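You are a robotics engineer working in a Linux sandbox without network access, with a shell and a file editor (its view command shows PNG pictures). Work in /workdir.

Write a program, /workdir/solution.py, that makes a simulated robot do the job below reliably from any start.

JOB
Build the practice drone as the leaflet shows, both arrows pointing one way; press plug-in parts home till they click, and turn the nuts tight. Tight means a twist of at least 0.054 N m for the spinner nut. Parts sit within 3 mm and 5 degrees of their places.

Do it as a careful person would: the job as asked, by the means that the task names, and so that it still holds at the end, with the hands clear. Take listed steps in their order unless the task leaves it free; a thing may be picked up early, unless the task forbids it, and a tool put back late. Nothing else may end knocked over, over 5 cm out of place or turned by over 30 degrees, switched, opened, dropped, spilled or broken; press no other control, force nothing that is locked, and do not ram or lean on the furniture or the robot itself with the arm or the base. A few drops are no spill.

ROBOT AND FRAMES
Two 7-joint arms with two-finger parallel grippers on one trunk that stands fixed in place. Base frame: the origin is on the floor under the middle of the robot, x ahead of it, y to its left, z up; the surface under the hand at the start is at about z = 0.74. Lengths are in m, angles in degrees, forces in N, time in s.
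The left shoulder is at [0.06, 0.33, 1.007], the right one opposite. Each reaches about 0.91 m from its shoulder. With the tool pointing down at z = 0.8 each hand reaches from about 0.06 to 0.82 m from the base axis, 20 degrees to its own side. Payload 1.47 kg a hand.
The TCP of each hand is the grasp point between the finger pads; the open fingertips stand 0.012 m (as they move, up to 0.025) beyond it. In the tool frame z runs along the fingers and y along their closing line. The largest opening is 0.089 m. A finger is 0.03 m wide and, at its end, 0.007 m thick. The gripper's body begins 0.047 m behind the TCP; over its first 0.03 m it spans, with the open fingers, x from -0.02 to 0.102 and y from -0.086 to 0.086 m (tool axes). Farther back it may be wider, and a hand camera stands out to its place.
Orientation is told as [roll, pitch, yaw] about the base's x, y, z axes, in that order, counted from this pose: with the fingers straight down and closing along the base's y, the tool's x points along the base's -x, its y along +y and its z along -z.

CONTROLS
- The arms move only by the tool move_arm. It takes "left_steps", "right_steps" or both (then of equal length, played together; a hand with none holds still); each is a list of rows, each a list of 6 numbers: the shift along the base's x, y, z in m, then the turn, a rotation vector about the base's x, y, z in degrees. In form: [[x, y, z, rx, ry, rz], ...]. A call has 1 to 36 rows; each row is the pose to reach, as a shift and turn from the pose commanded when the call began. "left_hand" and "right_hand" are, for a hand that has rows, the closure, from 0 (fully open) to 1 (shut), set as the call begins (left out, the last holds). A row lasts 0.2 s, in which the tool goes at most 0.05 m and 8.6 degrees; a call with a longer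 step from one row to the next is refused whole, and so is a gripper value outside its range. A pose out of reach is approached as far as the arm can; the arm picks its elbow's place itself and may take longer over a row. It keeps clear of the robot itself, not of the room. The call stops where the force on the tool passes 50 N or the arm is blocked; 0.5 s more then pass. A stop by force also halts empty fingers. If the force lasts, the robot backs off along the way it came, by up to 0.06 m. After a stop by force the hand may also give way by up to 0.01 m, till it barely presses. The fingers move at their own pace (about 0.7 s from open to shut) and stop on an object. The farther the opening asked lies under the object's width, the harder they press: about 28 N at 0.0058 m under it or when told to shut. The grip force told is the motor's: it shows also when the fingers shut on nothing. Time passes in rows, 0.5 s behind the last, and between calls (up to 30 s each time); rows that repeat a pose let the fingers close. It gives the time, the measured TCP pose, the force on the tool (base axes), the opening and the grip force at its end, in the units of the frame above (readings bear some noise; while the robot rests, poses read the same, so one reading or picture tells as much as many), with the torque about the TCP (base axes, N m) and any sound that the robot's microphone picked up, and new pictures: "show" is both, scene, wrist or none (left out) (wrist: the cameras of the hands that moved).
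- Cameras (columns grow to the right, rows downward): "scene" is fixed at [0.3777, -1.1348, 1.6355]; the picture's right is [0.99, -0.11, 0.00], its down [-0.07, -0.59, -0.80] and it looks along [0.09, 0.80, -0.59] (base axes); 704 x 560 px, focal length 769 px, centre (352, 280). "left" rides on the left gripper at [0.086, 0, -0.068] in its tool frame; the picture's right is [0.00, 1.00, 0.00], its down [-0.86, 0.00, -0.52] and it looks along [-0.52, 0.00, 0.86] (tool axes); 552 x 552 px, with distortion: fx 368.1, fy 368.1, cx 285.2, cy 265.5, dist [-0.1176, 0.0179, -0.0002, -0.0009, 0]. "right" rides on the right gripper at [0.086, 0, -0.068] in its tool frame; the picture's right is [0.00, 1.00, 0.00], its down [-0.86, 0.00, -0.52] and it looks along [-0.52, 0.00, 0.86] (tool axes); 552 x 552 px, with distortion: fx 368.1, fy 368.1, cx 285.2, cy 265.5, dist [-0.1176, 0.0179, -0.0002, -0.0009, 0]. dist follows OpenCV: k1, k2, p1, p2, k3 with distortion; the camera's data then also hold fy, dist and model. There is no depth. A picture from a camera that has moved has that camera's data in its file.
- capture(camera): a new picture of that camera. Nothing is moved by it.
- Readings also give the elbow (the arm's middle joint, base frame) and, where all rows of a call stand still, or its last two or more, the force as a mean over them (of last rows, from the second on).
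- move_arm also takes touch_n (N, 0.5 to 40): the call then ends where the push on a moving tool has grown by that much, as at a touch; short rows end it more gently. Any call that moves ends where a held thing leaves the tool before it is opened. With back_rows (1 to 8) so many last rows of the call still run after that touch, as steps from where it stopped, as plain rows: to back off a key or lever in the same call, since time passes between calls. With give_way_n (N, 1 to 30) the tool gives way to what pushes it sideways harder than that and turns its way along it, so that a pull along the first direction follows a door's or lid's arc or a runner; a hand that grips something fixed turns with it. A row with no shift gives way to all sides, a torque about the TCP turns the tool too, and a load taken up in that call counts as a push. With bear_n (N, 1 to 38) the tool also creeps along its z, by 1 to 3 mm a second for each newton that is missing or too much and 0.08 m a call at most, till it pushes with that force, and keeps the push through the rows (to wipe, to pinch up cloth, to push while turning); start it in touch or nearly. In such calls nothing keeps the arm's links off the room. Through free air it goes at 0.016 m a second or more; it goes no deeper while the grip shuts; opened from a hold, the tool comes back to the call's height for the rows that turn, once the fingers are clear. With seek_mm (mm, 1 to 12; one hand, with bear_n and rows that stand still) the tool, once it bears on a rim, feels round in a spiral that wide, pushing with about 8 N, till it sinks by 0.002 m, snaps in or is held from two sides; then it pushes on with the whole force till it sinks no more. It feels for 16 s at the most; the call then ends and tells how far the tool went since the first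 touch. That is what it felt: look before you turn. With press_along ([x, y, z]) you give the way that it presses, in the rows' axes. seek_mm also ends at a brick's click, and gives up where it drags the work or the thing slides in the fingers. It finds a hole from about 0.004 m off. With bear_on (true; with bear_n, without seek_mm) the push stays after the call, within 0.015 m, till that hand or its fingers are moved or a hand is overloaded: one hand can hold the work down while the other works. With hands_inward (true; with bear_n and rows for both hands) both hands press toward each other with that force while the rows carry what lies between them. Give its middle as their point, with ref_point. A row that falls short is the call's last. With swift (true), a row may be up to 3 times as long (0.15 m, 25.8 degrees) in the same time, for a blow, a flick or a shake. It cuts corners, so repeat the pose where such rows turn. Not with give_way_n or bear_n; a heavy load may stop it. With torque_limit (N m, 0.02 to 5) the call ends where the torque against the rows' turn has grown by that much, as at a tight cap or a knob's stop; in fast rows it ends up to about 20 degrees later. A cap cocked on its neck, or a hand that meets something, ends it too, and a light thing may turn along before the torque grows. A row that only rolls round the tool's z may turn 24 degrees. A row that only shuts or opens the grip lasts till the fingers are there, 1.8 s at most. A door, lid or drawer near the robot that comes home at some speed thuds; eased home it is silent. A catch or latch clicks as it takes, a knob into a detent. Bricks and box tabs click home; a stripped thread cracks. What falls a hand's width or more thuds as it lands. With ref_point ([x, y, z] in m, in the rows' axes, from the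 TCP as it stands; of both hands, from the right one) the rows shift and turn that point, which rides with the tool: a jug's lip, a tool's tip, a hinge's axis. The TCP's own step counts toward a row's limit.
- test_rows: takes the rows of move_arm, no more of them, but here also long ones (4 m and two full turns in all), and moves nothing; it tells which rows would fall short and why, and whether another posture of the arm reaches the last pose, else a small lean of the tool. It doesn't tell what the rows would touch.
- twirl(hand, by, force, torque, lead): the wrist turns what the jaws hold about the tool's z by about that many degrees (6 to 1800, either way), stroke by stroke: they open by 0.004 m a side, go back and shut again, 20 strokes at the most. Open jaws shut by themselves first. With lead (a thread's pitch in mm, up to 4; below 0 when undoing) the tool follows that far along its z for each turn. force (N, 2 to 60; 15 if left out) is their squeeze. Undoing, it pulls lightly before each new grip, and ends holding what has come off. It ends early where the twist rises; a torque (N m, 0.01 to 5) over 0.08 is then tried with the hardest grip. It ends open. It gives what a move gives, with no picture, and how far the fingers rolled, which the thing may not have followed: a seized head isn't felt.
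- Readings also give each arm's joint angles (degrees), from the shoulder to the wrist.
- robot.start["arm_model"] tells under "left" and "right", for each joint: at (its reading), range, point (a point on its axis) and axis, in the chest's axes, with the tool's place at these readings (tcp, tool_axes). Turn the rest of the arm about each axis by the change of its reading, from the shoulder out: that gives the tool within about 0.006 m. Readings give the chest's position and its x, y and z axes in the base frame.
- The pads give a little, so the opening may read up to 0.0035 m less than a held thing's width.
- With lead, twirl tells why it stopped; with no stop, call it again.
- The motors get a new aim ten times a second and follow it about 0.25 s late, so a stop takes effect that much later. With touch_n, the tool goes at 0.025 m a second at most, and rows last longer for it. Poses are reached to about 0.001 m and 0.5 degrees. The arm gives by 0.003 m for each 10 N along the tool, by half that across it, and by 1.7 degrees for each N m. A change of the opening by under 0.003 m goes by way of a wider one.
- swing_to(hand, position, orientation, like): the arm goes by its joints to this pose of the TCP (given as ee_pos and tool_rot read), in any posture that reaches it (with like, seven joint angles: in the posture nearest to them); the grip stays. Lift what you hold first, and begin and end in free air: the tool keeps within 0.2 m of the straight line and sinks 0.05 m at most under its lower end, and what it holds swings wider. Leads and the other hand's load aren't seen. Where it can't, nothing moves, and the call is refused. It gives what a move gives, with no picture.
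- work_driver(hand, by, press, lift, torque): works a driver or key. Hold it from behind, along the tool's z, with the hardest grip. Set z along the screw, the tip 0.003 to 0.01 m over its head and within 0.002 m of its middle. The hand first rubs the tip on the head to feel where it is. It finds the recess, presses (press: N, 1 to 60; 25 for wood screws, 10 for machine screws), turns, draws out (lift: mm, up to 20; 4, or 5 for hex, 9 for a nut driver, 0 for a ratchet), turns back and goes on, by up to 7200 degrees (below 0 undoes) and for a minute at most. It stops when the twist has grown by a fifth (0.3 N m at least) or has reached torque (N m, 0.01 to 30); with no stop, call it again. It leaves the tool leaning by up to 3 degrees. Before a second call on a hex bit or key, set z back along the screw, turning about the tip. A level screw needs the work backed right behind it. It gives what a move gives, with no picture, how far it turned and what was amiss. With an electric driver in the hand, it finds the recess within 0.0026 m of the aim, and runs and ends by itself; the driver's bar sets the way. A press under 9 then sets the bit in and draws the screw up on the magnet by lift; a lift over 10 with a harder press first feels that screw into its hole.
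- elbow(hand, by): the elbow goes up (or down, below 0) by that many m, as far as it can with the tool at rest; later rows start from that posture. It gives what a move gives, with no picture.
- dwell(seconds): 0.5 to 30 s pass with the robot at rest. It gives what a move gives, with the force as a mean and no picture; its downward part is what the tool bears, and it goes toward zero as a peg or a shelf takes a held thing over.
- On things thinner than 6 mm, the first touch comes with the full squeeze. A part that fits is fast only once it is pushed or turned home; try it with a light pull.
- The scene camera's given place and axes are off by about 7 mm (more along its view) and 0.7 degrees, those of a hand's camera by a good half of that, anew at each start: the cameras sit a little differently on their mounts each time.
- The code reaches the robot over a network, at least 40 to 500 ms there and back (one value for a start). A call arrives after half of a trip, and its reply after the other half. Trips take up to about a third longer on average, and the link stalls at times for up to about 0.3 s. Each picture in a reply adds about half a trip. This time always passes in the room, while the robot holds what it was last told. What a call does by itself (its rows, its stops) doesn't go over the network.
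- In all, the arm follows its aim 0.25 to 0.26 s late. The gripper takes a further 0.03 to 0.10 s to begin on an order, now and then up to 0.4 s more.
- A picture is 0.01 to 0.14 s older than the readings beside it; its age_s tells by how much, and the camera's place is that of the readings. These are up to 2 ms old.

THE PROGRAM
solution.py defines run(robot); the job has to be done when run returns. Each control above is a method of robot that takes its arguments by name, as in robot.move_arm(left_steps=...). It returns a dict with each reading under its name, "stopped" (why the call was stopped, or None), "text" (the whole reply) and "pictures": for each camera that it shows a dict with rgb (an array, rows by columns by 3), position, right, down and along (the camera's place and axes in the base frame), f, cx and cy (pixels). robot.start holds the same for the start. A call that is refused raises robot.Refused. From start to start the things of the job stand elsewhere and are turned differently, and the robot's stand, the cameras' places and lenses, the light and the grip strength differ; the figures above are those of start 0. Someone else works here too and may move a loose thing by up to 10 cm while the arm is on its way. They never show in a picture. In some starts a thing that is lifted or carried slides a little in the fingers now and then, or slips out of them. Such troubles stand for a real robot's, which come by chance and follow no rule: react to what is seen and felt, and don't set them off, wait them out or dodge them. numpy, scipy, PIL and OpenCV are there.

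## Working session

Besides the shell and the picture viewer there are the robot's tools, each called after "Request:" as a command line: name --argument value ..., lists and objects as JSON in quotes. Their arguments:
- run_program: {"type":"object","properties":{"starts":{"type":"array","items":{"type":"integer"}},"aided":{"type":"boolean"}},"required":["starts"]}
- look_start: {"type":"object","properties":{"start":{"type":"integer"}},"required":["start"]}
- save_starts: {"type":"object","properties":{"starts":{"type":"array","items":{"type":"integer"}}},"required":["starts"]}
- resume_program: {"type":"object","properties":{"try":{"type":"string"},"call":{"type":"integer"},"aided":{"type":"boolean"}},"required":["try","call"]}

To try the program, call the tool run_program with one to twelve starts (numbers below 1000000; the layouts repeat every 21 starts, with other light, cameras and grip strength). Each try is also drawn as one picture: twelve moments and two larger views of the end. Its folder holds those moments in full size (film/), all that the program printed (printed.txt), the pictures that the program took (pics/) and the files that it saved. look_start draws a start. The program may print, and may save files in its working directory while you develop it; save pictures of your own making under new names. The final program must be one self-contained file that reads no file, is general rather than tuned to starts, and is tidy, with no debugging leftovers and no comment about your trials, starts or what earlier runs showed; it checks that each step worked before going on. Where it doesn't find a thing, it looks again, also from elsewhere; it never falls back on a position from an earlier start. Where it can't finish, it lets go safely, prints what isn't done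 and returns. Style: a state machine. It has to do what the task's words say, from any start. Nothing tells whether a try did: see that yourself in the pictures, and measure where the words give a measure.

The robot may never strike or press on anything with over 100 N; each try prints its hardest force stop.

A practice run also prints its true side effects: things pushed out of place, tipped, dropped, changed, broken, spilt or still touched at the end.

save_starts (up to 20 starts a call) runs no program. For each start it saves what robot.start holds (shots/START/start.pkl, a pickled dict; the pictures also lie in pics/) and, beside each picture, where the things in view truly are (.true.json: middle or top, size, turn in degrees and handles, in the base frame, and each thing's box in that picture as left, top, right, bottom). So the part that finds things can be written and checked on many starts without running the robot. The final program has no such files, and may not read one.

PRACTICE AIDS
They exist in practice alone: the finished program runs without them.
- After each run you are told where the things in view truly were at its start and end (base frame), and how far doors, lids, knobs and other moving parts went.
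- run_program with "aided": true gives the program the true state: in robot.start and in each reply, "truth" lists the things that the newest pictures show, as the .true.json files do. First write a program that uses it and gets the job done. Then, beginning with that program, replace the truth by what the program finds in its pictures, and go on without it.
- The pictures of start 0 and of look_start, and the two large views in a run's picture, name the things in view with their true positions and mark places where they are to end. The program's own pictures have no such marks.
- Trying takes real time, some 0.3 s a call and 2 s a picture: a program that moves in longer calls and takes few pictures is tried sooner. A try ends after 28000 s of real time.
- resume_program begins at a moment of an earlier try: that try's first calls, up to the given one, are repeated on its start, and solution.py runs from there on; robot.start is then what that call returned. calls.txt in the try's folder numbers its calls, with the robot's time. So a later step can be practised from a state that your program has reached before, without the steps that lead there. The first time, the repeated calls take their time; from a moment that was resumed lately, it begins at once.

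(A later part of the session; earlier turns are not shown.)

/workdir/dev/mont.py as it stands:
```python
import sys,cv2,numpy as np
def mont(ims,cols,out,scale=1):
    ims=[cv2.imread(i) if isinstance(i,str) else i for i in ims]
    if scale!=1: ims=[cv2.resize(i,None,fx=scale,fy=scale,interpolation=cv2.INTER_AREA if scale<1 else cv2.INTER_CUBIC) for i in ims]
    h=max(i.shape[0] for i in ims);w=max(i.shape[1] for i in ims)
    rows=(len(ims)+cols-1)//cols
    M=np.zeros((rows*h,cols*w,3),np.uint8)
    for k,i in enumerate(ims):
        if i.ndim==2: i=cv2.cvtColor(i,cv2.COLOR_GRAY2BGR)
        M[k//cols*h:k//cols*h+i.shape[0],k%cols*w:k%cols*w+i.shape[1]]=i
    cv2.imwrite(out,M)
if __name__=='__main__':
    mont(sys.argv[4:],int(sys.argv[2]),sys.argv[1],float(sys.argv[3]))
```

Request:
run_program --starts '[24,25,26,27,28,29,30,31,32,33,34,35]' --aided true

```text
start 24: the program ran to its end; ended at 93 s after 56 calls; force stops 0; side effects: none; picture: runs/014_start24/film.png
truly, at the start (base frame, m): practice drone frame middle [0.665, -0.019, 0.761], turned -98.0 degrees; black propeller middle [0.721, 0.326, 0.761], turned -27.0 degrees; orange propeller middle [0.673, 0.229, 0.761], turned -27.0 degrees; black propeller middle [0.697, 0.277, 0.761], turned -27.0 degrees; orange propeller middle [0.649, 0.181, 0.761], turned -27.0 degrees; red motor middle [0.407, 0.252, 0.763], turned -31.0 degrees; green motor middle [0.545, 0.294, 0.763], turned 86.0 degrees; blue motor middle [0.427, 0.398, 0.763], turned -55.0 degrees; yellow motor middle [0.715, 0.489, 0.763], turned 134.0 degrees; spinner nut middle [0.707, -0.191, 0.751], turned 43.0 degrees; spinner nut middle [0.445, -0.155, 0.751], turned -4.0 degrees; spinner nut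 middle [0.398, -0.295, 0.751], turned 53.0 degrees; spinner nut middle [0.438, -0.529, 0.751], turned 104.0 degrees; flight controller middle [0.667, -0.374, 0.749], turned -54.0 degrees; white canopy middle [0.606, -0.222, 0.753], turned -106.0 degrees; flight battery middle [0.752, -0.248, 0.752], turned -97.0 degrees
truly, at the end (base frame, m): practice drone frame middle [0.665, -0.019, 0.761], turned -98.0 degrees; black propeller middle [0.721, 0.326, 0.761], turned -27.0 degrees; orange propeller middle [0.673, 0.229, 0.761], turned -27.0 degrees; black propeller middle [0.697, 0.277, 0.761], turned -27.0 degrees; orange propeller middle [0.649, 0.181, 0.761], turned -27.0 degrees; red motor middle [0.407, 0.252, 0.763], turned -31.0 degrees; green motor middle [0.545, 0.294, 0.763], turned 86.0 degrees; blue motor middle [0.427, 0.398, 0.763], turned -55.0 degrees; yellow motor middle [0.715, 0.489, 0.763], turned 134.0 degrees; spinner nut middle [0.707, -0.191, 0.751], turned 43.0 degrees; spinner nut middle [0.445, -0.155, 0.751], turned -4.0 degrees; spinner nut middle [0.398, -0.295, 0.751], turned 53.0 degrees; spinner nut middle [0.438, -0.529, 0.751], turned 104.0 degrees; flight controller middle [0.667, -0.374, 0.749], turned -54.0 degrees; white canopy middle [0.606, -0.222, 0.753], turned -106.0 degrees; flight battery middle [0.752, -0.248, 0.752], turned -97.0 degrees
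76.908034324646

start 25: the program ran to its end; ended at 100 s after 56 calls; force stops 0; side effects: none; picture: runs/014_start25/film.png
truly, at the start (base frame, m): practice drone frame middle [0.63, 0.041, 0.761], turned 84.0 degrees; black propeller middle [0.704, 0.459, 0.761], turned 0.0 degrees; orange propeller middle [0.705, 0.351, 0.761], turned 0.0 degrees; black propeller middle [0.704, 0.405, 0.761], turned 0.0 degrees; orange propeller middle [0.705, 0.297, 0.761], turned 0.0 degrees; red motor middle [0.403, 0.089, 0.763], turned -168.0 degrees; green motor middle [0.645, 0.595, 0.763], turned 75.0 degrees; blue motor middle [0.404, 0.214, 0.763], turned 115.0 degrees; yellow motor middle [0.585, 0.215, 0.763], turned -145.0 degrees; spinner nut middle [0.359, -0.258, 0.751], turned 167.0 degrees; spinner nut middle [0.438, -0.127, 0.751], turned -98.0 degrees; spinner nut middle [0.576, -0.146, 0.751], turned 170.0 degrees; spinner nut middle [0.697, -0.331, 0.751], turned -62.0 degrees; flight controller middle [0.439, -0.254, 0.757], turned -150.0 degrees; white canopy middle [0.66, -0.152, 0.753], turned 99.0 degrees; flight battery middle [0.704, -0.234, 0.752], turned 66.0 degrees
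truly, at the end (base frame, m): practice drone frame middle [0.63, 0.041, 0.761], turned 84.0 degrees; red motor middle [0.403, 0.089, 0.763], turned -168.0 degrees; spinner nut middle [0.359, -0.258, 0.751], turned 167.0 degrees; spinner nut middle [0.438, -0.127, 0.751], turned -98.0 degrees; spinner nut middle [0.576, -0.146, 0.751], turned 170.0 degrees; spinner nut middle [0.697, -0.331, 0.751], turned -62.0 degrees; flight controller middle [0.439, -0.254, 0.757], turned -150.0 degrees; white canopy middle [0.66, -0.152, 0.753], turned 99.0 degrees; flight battery middle [0.704, -0.234, 0.752], turned 66.0 degrees; antenna mast middle [0.363, -0.084, 0.77], turned -124.0 degrees; motor holder middle [0.425, 0.385, 0.748], turned -90.0 degrees
88.51880311965942

start 26: the program ran to its end; ended at 102 s after 56 calls; force stops 0; side effects: none; picture: runs/014_start26/film.png
truly, at the start (base frame, m): practice drone frame middle [0.6, 0.149, 0.761], turned -171.0 degrees; black propeller middle [0.627, 0.497, 0.761], turned 2.0 degrees; orange propeller middle [0.631, 0.389, 0.761], turned 2.0 degrees; black propeller middle [0.629, 0.443, 0.761], turned 2.0 degrees; orange propeller middle [0.633, 0.336, 0.761], turned 2.0 degrees; red motor middle [0.532, 0.569, 0.763], turned -11.0 degrees; green motor middle [0.545, 0.631, 0.763], turned -123.0 degrees; blue motor middle [0.413, 0.176, 0.763], turned -8.0 degrees; yellow motor middle [0.508, 0.446, 0.763], turned 180.0 degrees; spinner nut middle [0.652, -0.286, 0.751], turned 110.0 degrees; spinner nut middle [0.416, -0.019, 0.751], turned -16.0 degrees; spinner nut middle [0.423, -0.36, 0.751], turned -21.0 degrees; spinner nut middle [0.478, -0.193, 0.759], turned 163.0 degrees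; flight controller middle [0.393, 0.055, 0.749], turned -103.0 degrees; white canopy middle [0.659, -0.121, 0.753], turned 135.0 degrees; flight battery middle [0.603, -0.352, 0.752], turned -123.0 degrees
truly, at the end (base frame, m): practice drone frame middle [0.6, 0.149, 0.761], turned -171.0 degrees; black propeller middle [0.627, 0.497, 0.761], turned 2.0 degrees; orange propeller middle [0.631, 0.389, 0.761], turned 2.0 degrees; black propeller middle [0.629, 0.443, 0.761], turned 2.0 degrees; orange propeller middle [0.633, 0.336, 0.761], turned 2.0 degrees; red motor middle [0.532, 0.569, 0.763], turned -11.0 degrees; green motor middle [0.545, 0.631, 0.763], turned -123.0 degrees; blue motor middle [0.413, 0.176, 0.763], turned -8.0 degrees; yellow motor middle [0.508, 0.446, 0.763], turned 180.0 degrees; spinner nut middle [0.652, -0.286, 0.751], turned 110.0 degrees; spinner nut middle [0.416, -0.019, 0.751], turned -16.0 degrees; spinner nut middle [0.423, -0.36, 0.751], turned -21.0 degrees; spinner nut middle [0.478, -0.193, 0.759], turned 163.0 degrees; flight controller middle [0.393, 0.055, 0.749], turned -103.0 degrees; white canopy middle [0.659, -0.121, 0.753], turned 135.0 degrees; flight battery middle [0.603, -0.352, 0.752], turned -123.0 degrees
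88.846919298172

start 27: the program ran to its end; ended at 89 s after 56 calls; force stops 0; side effects: none; picture: runs/014_start27/film.png
truly, at the start (base frame, m): practice drone frame middle [0.526, -0.034, 0.761], turned -6.0 degrees; black propeller middle [0.568, 0.39, 0.761], turned 7.0 degrees; orange propeller middle [0.58, 0.282, 0.761], turned 7.0 degrees; black propeller middle [0.574, 0.336, 0.761], turned 7.0 degrees; orange propeller middle [0.587, 0.229, 0.761], turned 7.0 degrees; red motor middle [0.38, 0.254, 0.763], turned -7.0 degrees; green motor middle [0.398, 0.142, 0.763], turned 28.0 degrees; blue motor middle [0.436, 0.451, 0.763], turned 174.0 degrees; yellow motor middle [0.662, 0.131, 0.763], turned 4.0 degrees; spinner nut middle [0.63, -0.431, 0.751], turned -53.0 degrees; spinner nut middle [0.584, -0.217, 0.751], turned -119.0 degrees; spinner nut middle [0.787, -0.37, 0.751], turned 111.0 degrees; spinner nut middle [0.432, -0.195, 0.751], turned -118.0 degrees; flight controller middle [0.368, -0.301, 0.749], turned 106.0 degrees; white canopy middle [0.599, -0.561, 0.753], turned 14.0 degrees; flight battery middle [0.701, -0.111, 0.752], turned 2.0 degrees
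truly, at the end (base frame, m): practice drone frame middle [0.526, -0.034, 0.761], turned -6.0 degrees; green motor middle [0.398, 0.142, 0.763], turned 28.0 degrees; spinner nut middle [0.584, -0.217, 0.751], turned -119.0 degrees; spinner nut middle [0.787, -0.37, 0.751], turned 111.0 degrees; spinner nut middle [0.432, -0.195, 0.751], turned -118.0 degrees; flight controller middle [0.368, -0.301, 0.749], turned 106.0 degrees; white canopy middle [0.599, -0.561, 0.753], turned 14.0 degrees; flight battery middle [0.701, -0.111, 0.752], turned 2.0 degrees; antenna mast middle [0.443, -0.338, 0.778], turned 165.0 degrees; small parts holder middle [0.455, -0.385, 0.75], turned -90.0 degrees
74.77142548561096

start 28: the program ran to its end; ended at 92 s after 56 calls; force stops 0; side effects: none; picture: runs/014_start28/film.png
truly, at the start (base frame, m): practice drone frame middle [0.624, 0.086, 0.761], turned -91.0 degrees; black propeller middle [0.714, 0.474, 0.761], turned -5.0 degrees; orange propeller middle [0.705, 0.366, 0.761], turned -5.0 degrees; black propeller middle [0.71, 0.42, 0.761], turned -5.0 degrees; orange propeller middle [0.701, 0.312, 0.761], turned -5.0 degrees; red motor middle [0.456, 0.118, 0.763], turned -166.0 degrees; green motor middle [0.56, 0.26, 0.763], turned -31.0 degrees; blue motor middle [0.56, 0.349, 0.763], turned 52.0 degrees; yellow motor middle [0.436, 0.582, 0.763], turned -162.0 degrees; spinner nut middle [0.62, -0.263, 0.751], turned 165.0 degrees; spinner nut middle [0.447, 0.022, 0.751], turned 121.0 degrees; spinner nut middle [0.516, -0.252, 0.759], turned 136.0 degrees; spinner nut middle [0.513, -0.076, 0.751], turned 106.0 degrees; flight controller middle [0.557, -0.221, 0.757], turned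 -77.0 degrees; white canopy middle [0.768, -0.286, 0.753], turned 35.0 degrees; flight battery middle [0.77, -0.112, 0.752], turned -127.0 degrees
truly, at the end (base frame, m): practice drone frame middle [0.624, 0.086, 0.761], turned -91.0 degrees; black propeller middle [0.714, 0.474, 0.761], turned -5.0 degrees; orange propeller middle [0.705, 0.366, 0.761], turned -5.0 degrees; black propeller middle [0.71, 0.42, 0.761], turned -5.0 degrees; orange propeller middle [0.701, 0.312, 0.761], turned -5.0 degrees; red motor middle [0.456, 0.118, 0.763], turned -166.0 degrees; green motor middle [0.56, 0.26, 0.763], turned -31.0 degrees; blue motor middle [0.56, 0.349, 0.763], turned 52.0 degrees; yellow motor middle [0.436, 0.582, 0.763], turned -162.0 degrees; spinner nut middle [0.62, -0.263, 0.751], turned 165.0 degrees; spinner nut middle [0.447, 0.022, 0.751], turned 121.0 degrees; spinner nut middle [0.516, -0.252, 0.759], turned 136.0 degrees; spinner nut middle [0.513, -0.076, 0.751], turned 106.0 degrees; flight controller middle [0.557, -0.221, 0.757], turned -77.0 degrees; white canopy middle [0.768, -0.286, 0.753], turned 35.0 degrees; flight battery middle [0.77, -0.112, 0.752], turned -127.0 degrees
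82.3794903755188

start 29: the program ran to its end; ended at 105 s after 56 calls; force stops 0; side effects: none; picture: runs/014_start29/film.png
truly, at the start (base frame, m): practice drone frame middle [0.563, 0.099, 0.761], turned -82.0 degrees; black propeller middle [0.664, 0.46, 0.761], turned 7.0 degrees; orange propeller middle [0.677, 0.353, 0.761], turned 7.0 degrees; black propeller middle [0.671, 0.406, 0.761], turned 7.0 degrees; orange propeller middle [0.683, 0.299, 0.761], turned 7.0 degrees; red motor middle [0.39, 0.098, 0.763], turned 21.0 degrees; green motor middle [0.721, 0.548, 0.763], turned 20.0 degrees; blue motor middle [0.449, 0.394, 0.771], turned -124.0 degrees; yellow motor middle [0.384, 0.163, 0.763], turned 143.0 degrees; spinner nut middle [0.516, -0.128, 0.751], turned 74.0 degrees; spinner nut middle [0.621, -0.262, 0.751], turned 25.0 degrees; spinner nut middle [0.439, -0.281, 0.759], turned 61.0 degrees; spinner nut middle [0.501, -0.075, 0.751], turned -130.0 degrees; flight controller middle [0.481, -0.478, 0.749], turned 151.0 degrees; white canopy middle [0.721, -0.187, 0.753], turned -160.0 degrees; flight battery middle [0.785, -0.089, 0.752], turned -149.0 degrees
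truly, at the end (base frame, m): practice drone frame middle [0.563, 0.099, 0.761], turned -82.0 degrees; black propeller middle [0.664, 0.46, 0.761], turned 7.0 degrees; orange propeller middle [0.677, 0.353, 0.761], turned 7.0 degrees; black propeller middle [0.671, 0.406, 0.761], turned 7.0 degrees; orange propeller middle [0.683, 0.299, 0.761], turned 7.0 degrees; red motor middle [0.39, 0.098, 0.763], turned 21.0 degrees; green motor middle [0.721, 0.548, 0.763], turned 20.0 degrees; blue motor middle [0.449, 0.394, 0.771], turned -124.0 degrees; yellow motor middle [0.384, 0.163, 0.763], turned 143.0 degrees; spinner nut middle [0.516, -0.128, 0.751], turned 74.0 degrees; spinner nut middle [0.621, -0.262, 0.751], turned 25.0 degrees; spinner nut middle [0.439, -0.281, 0.759], turned 61.0 degrees; spinner nut middle [0.501, -0.075, 0.751], turned -130.0 degrees; flight controller middle [0.481, -0.478, 0.749], turned 151.0 degrees; white canopy middle [0.721, -0.187, 0.753], turned -160.0 degrees; flight battery middle [0.785, -0.089, 0.752], turned -149.0 degrees
87.97363710403442

start 30: the program ran to its end; ended at 101 s after 56 calls; force stops 0; side effects: none; picture: runs/014_start30/film.png
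truly, at the start (base frame, m): practice drone frame middle [0.66, 0.1, 0.761], turned -90.0 degrees; black propeller middle [0.712, 0.487, 0.761], turned -10.0 degrees; orange propeller middle [0.692, 0.381, 0.761], turned -10.0 degrees; black propeller middle [0.702, 0.434, 0.761], turned -10.0 degrees; orange propeller middle [0.682, 0.328, 0.761], turned -10.0 degrees; red motor middle [0.495, 0.217, 0.771], turned 174.0 degrees; green motor middle [0.607, 0.615, 0.763], turned 173.0 degrees; blue motor middle [0.539, 0.552, 0.763], turned 86.0 degrees; yellow motor middle [0.598, 0.261, 0.763], turned 67.0 degrees; spinner nut middle [0.746, -0.075, 0.751], turned 84.0 degrees; spinner nut middle [0.665, -0.384, 0.751], turned -159.0 degrees; spinner nut middle [0.694, -0.19, 0.751], turned 87.0 degrees; spinner nut middle [0.594, -0.076, 0.751], turned 112.0 degrees; flight controller middle [0.813, -0.188, 0.749], turned -19.0 degrees; white canopy middle [0.769, -0.271, 0.753], turned 9.0 degrees; flight battery middle [0.737, -0.37, 0.752], turned -33.0 degrees
truly, at the end (base frame, m): practice drone frame middle [0.66, 0.1, 0.761], turned -90.0 degrees; black propeller middle [0.712, 0.487, 0.761], turned -10.0 degrees; orange propeller middle [0.692, 0.381, 0.761], turned -10.0 degrees; black propeller middle [0.702, 0.434, 0.761], turned -10.0 degrees; orange propeller middle [0.682, 0.328, 0.761], turned -10.0 degrees; red motor middle [0.495, 0.217, 0.771], turned 174.0 degrees; green motor middle [0.607, 0.615, 0.763], turned 173.0 degrees; blue motor middle [0.539, 0.552, 0.763], turned 86.0 degrees; yellow motor middle [0.598, 0.261, 0.763], turned 67.0 degrees; spinner nut middle [0.746, -0.075, 0.751], turned 84.0 degrees; spinner nut middle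 [0.665, -0.384, 0.751], turned -159.0 degrees; spinner nut middle [0.694, -0.19, 0.751], turned 87.0 degrees; spinner nut middle [0.594, -0.076, 0.751], turned 112.0 degrees; flight controller middle [0.813, -0.188, 0.749], turned -19.0 degrees; white canopy middle [0.769, -0.271, 0.753], turned 9.0 degrees; flight battery middle [0.737, -0.37, 0.752], turned -33.0 degrees
88.69446349143982

start 31: the program ran to its end; ended at 95 s after 56 calls; force stops 0; side effects: none; picture: runs/014_start31/film.png
truly, at the start (base frame, m): practice drone frame middle [0.584, 0.188, 0.761], turned 76.0 degrees; black propeller middle [0.651, 0.547, 0.761], turned -16.0 degrees; orange propeller middle [0.622, 0.443, 0.761], turned -16.0 degrees; black propeller middle [0.636, 0.495, 0.761], turned -16.0 degrees; orange propeller middle [0.607, 0.391, 0.761], turned -16.0 degrees; red motor middle [0.352, 0.49, 0.754], turned -87.0 degrees; green motor middle [0.385, 0.634, 0.763], turned 114.0 degrees; blue motor middle [0.497, 0.651, 0.763], turned 67.0 degrees; yellow motor middle [0.384, 0.549, 0.771], turned -161.0 degrees; spinner nut middle [0.573, -0.275, 0.751], turned -12.0 degrees; spinner nut middle [0.361, -0.17, 0.751], turned 154.0 degrees; spinner nut middle [0.64, -0.083, 0.751], turned -91.0 degrees; spinner nut middle [0.605, -0.146, 0.751], turned -131.0 degrees; flight controller middle [0.499, -0.023, 0.749], turned 72.0 degrees; white canopy middle [0.578, -0.054, 0.753], turned 96.0 degrees; flight battery middle [0.716, -0.006, 0.752], turned 99.0 degrees
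truly, at the end (base frame, m): practice drone frame middle [0.584, 0.188, 0.761], turned 76.0 degrees; black propeller middle [0.651, 0.547, 0.761], turned -16.0 degrees; orange propeller middle [0.622, 0.443, 0.761], turned -16.0 degrees; black propeller middle [0.636, 0.495, 0.761], turned -16.0 degrees; orange propeller middle [0.607, 0.391, 0.761], turned -16.0 degrees; red motor middle [0.352, 0.49, 0.754], turned -87.0 degrees; green motor middle [0.385, 0.634, 0.763], turned 114.0 degrees; blue motor middle [0.497, 0.651, 0.763], turned 67.0 degrees; yellow motor middle [0.384, 0.549, 0.771], turned -161.0 degrees; spinner nut middle [0.573, -0.275, 0.751], turned -12.0 degrees; spinner nut middle [0.361, -0.17, 0.751], turned 154.0 degrees; spinner nut middle [0.64, -0.083, 0.751], turned -91.0 degrees; spinner nut middle [0.605, -0.146, 0.751], turned -131.0 degrees; flight controller middle [0.499, -0.023, 0.749], turned 72.0 degrees; white canopy middle [0.578, -0.054, 0.753], turned 96.0 degrees; flight battery middle [0.716, -0.006, 0.752], turned 99.0 degrees
77.25021266937256

start 32: the program ran to its end; ended at 98 s after 56 calls; force stops 0; side effects: none; picture: runs/014_start32/film.png
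truly, at the start (base frame, m): practice drone frame middle [0.71, 0.1, 0.761], turned 130.0 degrees; black propeller middle [0.7, 0.507, 0.761], turned 17.0 degrees; orange propeller middle [0.731, 0.404, 0.761], turned 17.0 degrees; black propeller middle [0.716, 0.455, 0.761], turned 17.0 degrees; orange propeller middle [0.747, 0.352, 0.761], turned 17.0 degrees; red motor middle [0.602, 0.37, 0.763], turned 38.0 degrees; green motor middle [0.58, 0.593, 0.763], turned 97.0 degrees; blue motor middle [0.505, 0.087, 0.763], turned -82.0 degrees; yellow motor middle [0.455, 0.368, 0.763], turned 150.0 degrees; spinner nut middle [0.559, -0.372, 0.751], turned 46.0 degrees; spinner nut middle [0.501, -0.384, 0.751], turned 23.0 degrees; spinner nut middle [0.502, 0.022, 0.751], turned 9.0 degrees; spinner nut middle [0.464, -0.052, 0.751], turned -108.0 degrees; flight controller middle [0.514, -0.22, 0.757], turned -139.0 degrees; white canopy middle [0.676, -0.238, 0.753], turned -136.0 degrees; flight battery middle [0.757, -0.145, 0.752], turned -179.0 degrees
truly, at the end (base frame, m): practice drone frame middle [0.71, 0.1, 0.761], turned 130.0 degrees; blue motor middle [0.505, 0.087, 0.763], turned -82.0 degrees; spinner nut middle [0.559, -0.372, 0.751], turned 46.0 degrees; spinner nut middle [0.501, -0.384, 0.751], turned 23.0 degrees; spinner nut middle [0.502, 0.022, 0.751], turned 9.0 degrees; spinner nut middle [0.464, -0.052, 0.751], turned -108.0 degrees; flight controller middle [0.514, -0.22, 0.757], turned -139.0 degrees; white canopy middle [0.676, -0.238, 0.753], turned -136.0 degrees; flight battery middle [0.757, -0.145, 0.752], turned -179.0 degrees; antenna mast middle [0.694, -0.336, 0.77], turned -115.0 degrees
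89.26588869094849

start 33: the program ran to its end; ended at 90 s after 56 calls; force stops 0; side effects: none; picture: runs/014_start33/film.png
truly, at the start (base frame, m): practice drone frame middle [0.535, 0.001, 0.761], turned -85.0 degrees; black propeller middle [0.602, 0.414, 0.761], turned -1.0 degrees; orange propeller middle [0.601, 0.306, 0.761], turned -1.0 degrees; black propeller middle [0.602, 0.36, 0.761], turned -1.0 degrees; orange propeller middle [0.6, 0.252, 0.761], turned -1.0 degrees; red motor middle [0.514, 0.509, 0.763], turned 95.0 degrees; green motor middle [0.446, 0.175, 0.763], turned -2.0 degrees; blue motor middle [0.604, 0.184, 0.763], turned -107.0 degrees; yellow motor middle [0.76, 0.39, 0.763], turned -2.0 degrees; spinner nut middle [0.363, -0.462, 0.751], turned -135.0 degrees; spinner nut middle [0.362, -0.302, 0.751], turned 101.0 degrees; spinner nut middle [0.351, -0.07, 0.751], turned -79.0 degrees; spinner nut middle [0.533, -0.182, 0.751], turned 24.0 degrees; flight controller middle [0.355, -0.237, 0.749], turned -63.0 degrees; white canopy middle [0.651, -0.468, 0.753], turned 156.0 degrees; flight battery middle [0.664, -0.189, 0.752], turned 93.0 degrees
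truly, at the end (base frame, m): practice drone frame middle [0.535, 0.001, 0.761], turned -85.0 degrees; black propeller middle [0.602, 0.414, 0.761], turned -1.0 degrees; orange propeller middle [0.601, 0.306, 0.761], turned -1.0 degrees; black propeller middle [0.602, 0.36, 0.761], turned -1.0 degrees; orange propeller middle [0.6, 0.252, 0.761], turned -1.0 degrees; red motor middle [0.514, 0.509, 0.763], turned 95.0 degrees; green motor middle [0.446, 0.175, 0.763], turned -2.0 degrees; blue motor middle [0.604, 0.184, 0.763], turned -107.0 degrees; yellow motor middle [0.76, 0.39, 0.763], turned -2.0 degrees; spinner nut middle [0.363, -0.462, 0.751], turned -135.0 degrees; spinner nut middle [0.362, -0.302, 0.751], turned 101.0 degrees; spinner nut middle [0.351, -0.07, 0.751], turned -79.0 degrees; spinner nut middle [0.533, -0.182, 0.751], turned 24.0 degrees; flight controller middle [0.355, -0.237, 0.749], turned -63.0 degrees; white canopy middle [0.651, -0.468, 0.753], turned 156.0 degrees; flight battery middle [0.664, -0.189, 0.752], turned 93.0 degrees
85.844162940979

start 34: the program ran to its end; ended at 97 s after 56 calls; force stops 0; side effects: none; picture: runs/014_start34/film.png
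truly, at the start (base frame, m): practice drone frame middle [0.542, 0.01, 0.761], turned -147.0 degrees; black propeller middle [0.747, 0.423, 0.761], turned -24.0 degrees; orange propeller middle [0.704, 0.324, 0.761], turned -24.0 degrees; black propeller middle [0.725, 0.374, 0.761], turned -24.0 degrees; orange propeller middle [0.682, 0.275, 0.761], turned -24.0 degrees; red motor middle [0.54, 0.233, 0.763], turned -173.0 degrees; green motor middle [0.542, 0.312, 0.763], turned -124.0 degrees; blue motor middle [0.418, 0.375, 0.763], turned 18.0 degrees; yellow motor middle [0.535, 0.547, 0.763], turned 85.0 degrees; spinner nut middle [0.815, -0.195, 0.751], turned 99.0 degrees; spinner nut middle [0.706, -0.353, 0.751], turned -7.0 degrees; spinner nut middle [0.592, -0.46, 0.751], turned 141.0 degrees; spinner nut middle [0.526, -0.469, 0.751], turned -171.0 degrees; flight controller middle [0.774, -0.145, 0.749], turned -56.0 degrees; white canopy middle [0.606, -0.315, 0.753], turned 151.0 degrees; flight battery middle [0.706, -0.229, 0.752], turned -87.0 degrees
truly, at the end (base frame, m): practice drone frame middle [0.542, 0.01, 0.761], turned -147.0 degrees; black propeller middle [0.747, 0.423, 0.761], turned -24.0 degrees; orange propeller middle [0.704, 0.324, 0.761], turned -24.0 degrees; black propeller middle [0.725, 0.374, 0.761], turned -24.0 degrees; orange propeller middle [0.682, 0.275, 0.761], turned -24.0 degrees; red motor middle [0.54, 0.233, 0.763], turned -173.0 degrees; green motor middle [0.542, 0.312, 0.763], turned -124.0 degrees; blue motor middle [0.418, 0.375, 0.763], turned 18.0 degrees; yellow motor middle [0.535, 0.547, 0.763], turned 85.0 degrees; spinner nut middle [0.815, -0.195, 0.751], turned 99.0 degrees; spinner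 nut middle [0.706, -0.353, 0.751], turned -7.0 degrees; spinner nut middle [0.592, -0.46, 0.751], turned 141.0 degrees; spinner nut middle [0.526, -0.469, 0.751], turned -171.0 degrees; flight controller middle [0.774, -0.145, 0.749], turned -56.0 degrees; white canopy middle [0.606, -0.315, 0.753], turned 151.0 degrees; flight battery middle [0.706, -0.229, 0.752], turned -87.0 degrees
86.70141673088074

start 35: the program ran to its end; ended at 92 s after 56 calls; force stops 0; side effects: none; picture: runs/014_start35/film.png
truly, at the start (base frame, m): practice drone frame middle [0.49, 0.014, 0.761], turned 90.0 degrees; black propeller middle [0.608, 0.401, 0.761], turned 10.0 degrees; orange propeller middle [0.627, 0.294, 0.761], turned 10.0 degrees; black propeller middle [0.618, 0.348, 0.761], turned 10.0 degrees; orange propeller middle [0.637, 0.241, 0.761], turned 10.0 degrees; red motor middle [0.497, 0.338, 0.763], turned -172.0 degrees; green motor middle [0.429, 0.185, 0.763], turned -56.0 degrees; blue motor middle [0.525, 0.185, 0.763], turned -77.0 degrees; yellow motor middle [0.621, 0.49, 0.763], turned 11.0 degrees; spinner nut middle [0.414, -0.172, 0.751], turned -156.0 degrees; spinner nut middle [0.546, -0.48, 0.748], turned 120.0 degrees; spinner nut middle [0.681, -0.09, 0.751], turned 70.0 degrees; spinner nut middle [0.629, -0.417, 0.751], turned -20.0 degrees; flight controller middle [0.477, -0.152, 0.749], turned 136.0 degrees; white canopy middle [0.654, -0.297, 0.753], turned -177.0 degrees; flight battery middle [0.788, -0.304, 0.752], turned -119.0 degrees
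truly, at the end (base frame, m): practice drone frame middle [0.49, 0.014, 0.761], turned 90.0 degrees; black propeller middle [0.608, 0.401, 0.761], turned 10.0 degrees; orange propeller middle [0.627, 0.294, 0.761], turned 10.0 degrees; black propeller middle [0.618, 0.348, 0.761], turned 10.0 degrees; orange propeller middle [0.637, 0.241, 0.761], turned 10.0 degrees; red motor middle [0.497, 0.338, 0.763], turned -172.0 degrees; green motor middle [0.429, 0.185, 0.763], turned -56.0 degrees; blue motor middle [0.525, 0.185, 0.763], turned -77.0 degrees; yellow motor middle [0.621, 0.49, 0.763], turned 11.0 degrees; spinner nut middle [0.414, -0.172, 0.751], turned -156.0 degrees; spinner nut middle [0.546, -0.48, 0.748], turned 120.0 degrees; spinner nut middle [0.681, -0.09, 0.751], turned 70.0 degrees; spinner nut middle [0.629, -0.417, 0.751], turned -20.0 degrees; flight controller middle [0.477, -0.152, 0.749], turned 136.0 degrees; white canopy middle [0.654, -0.297, 0.753], turned -177.0 degrees; flight battery middle [0.788, -0.304, 0.752], turned -119.0 degrees
74.80556178092957
```

```bash
cd /workdir && cat > tmp/v.py <<'EOF'
import sys;sys.path.insert(0,'dev')
import cv2
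from mont import mont
ims=[]
for f in ['006_start0/fc_v1','006_start0/fc_v2','006_start0/can_v0','006_start0/can_v1','006_start0/can_v2','006_start0/bat_v1','006_start0/blue_v1','006_start0/blue_v2','004_start0/mast1','004_start0/fc1']:
    i=cv2.imread(f'runs/{f}.png');r=110 if '006' in f else 165
    if 'blue' in f: r=70
    ims.append(cv2.resize(i[275-r:275+r,285-r:285+r],(380,380),interpolation=cv2.INTER_CUBIC))
mont(ims,5,'tmp/a.png')
EOF
python tmp/v.py; ls runs/004_start0/*.png | xargs -n1 basename | tr '\n' ' '
```

```text
bat1.png can1.png fc1.png film.png fr0.png fr1.png fr2.png fr3.png fr4.png fr5.png hold1.png leaf4.png mast1.png mot1.png mot2.png mot3.png nut1.png prop2.png [ WARN:0@0.043] global loadsave.cpp:275 findDecoder imread_('runs/006_start0/can_v2.png'): can't open/read file: check file path/integrity
Traceback (most recent call last):
  File "/workdir/tmp/v.py", line 8, in <module>
    ims.append(cv2.resize(i[275-r:275+r,285-r:285+r],(380,380),interpolation=cv2.INTER_CUBIC))
                          ~^^^^^^^^^^^^^^^^^^^^^^^^^
TypeError: 'NoneType' object is not subscriptable
```

View /workdir/tmp/a.png

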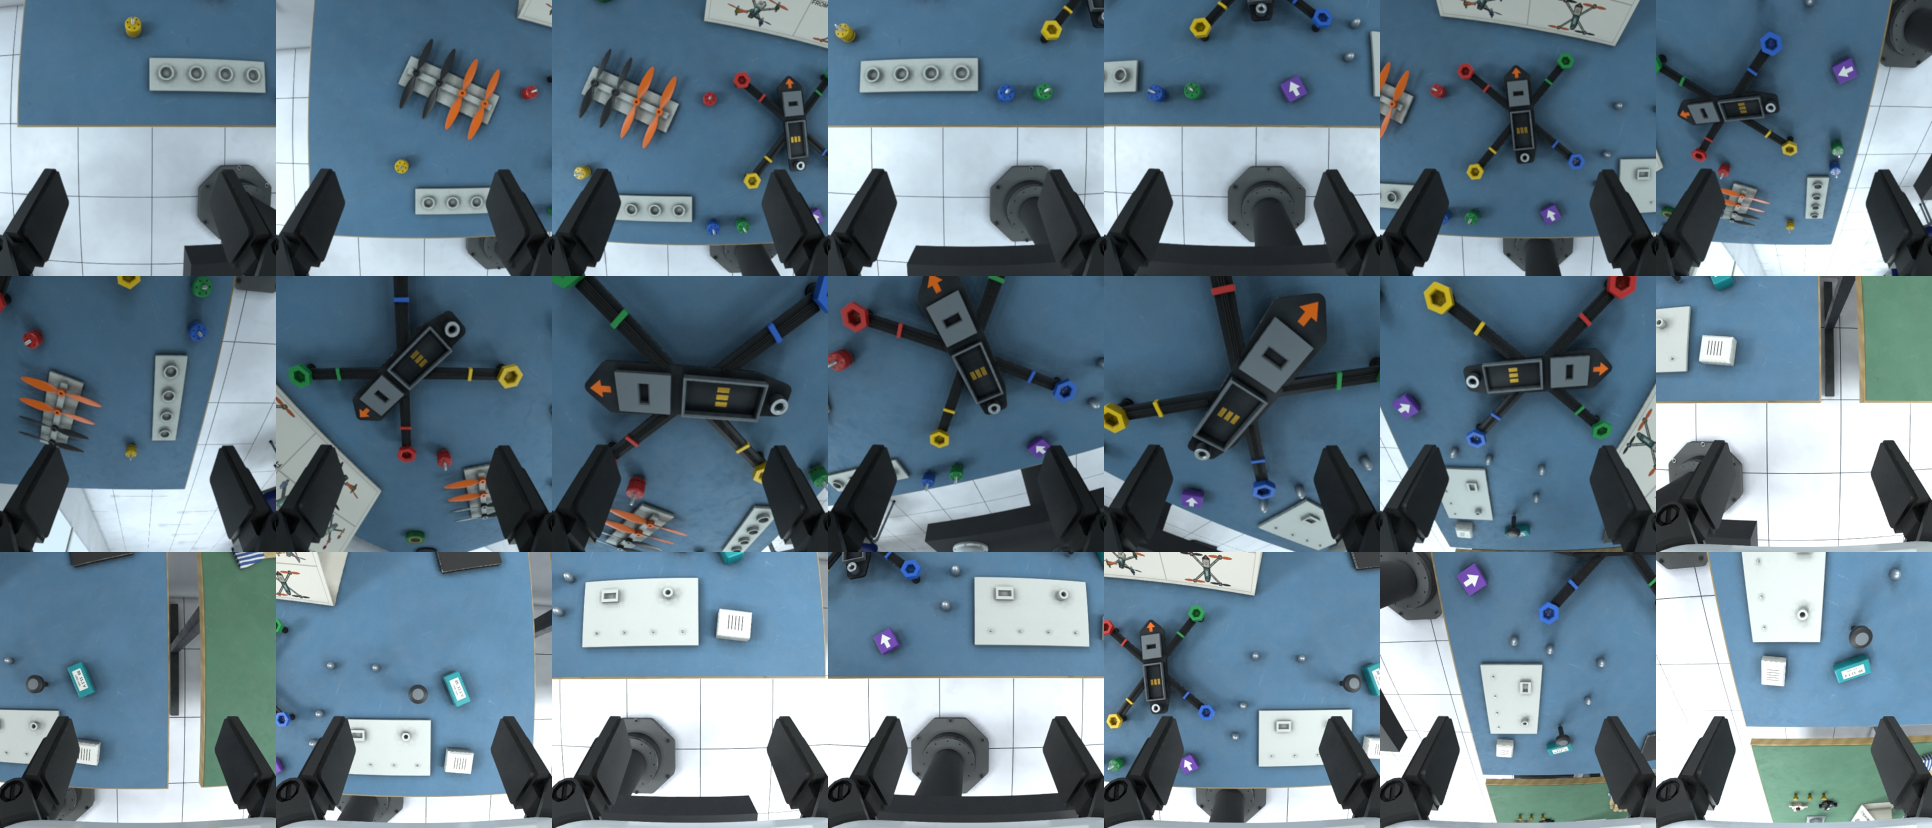

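```bash
cd /workdir && rm tmp/a.png; sed -i "s#006_start0/can_v2#004_start0/can1#" tmp/v.py && python tmp/v.py
```

```text
(no output)
```

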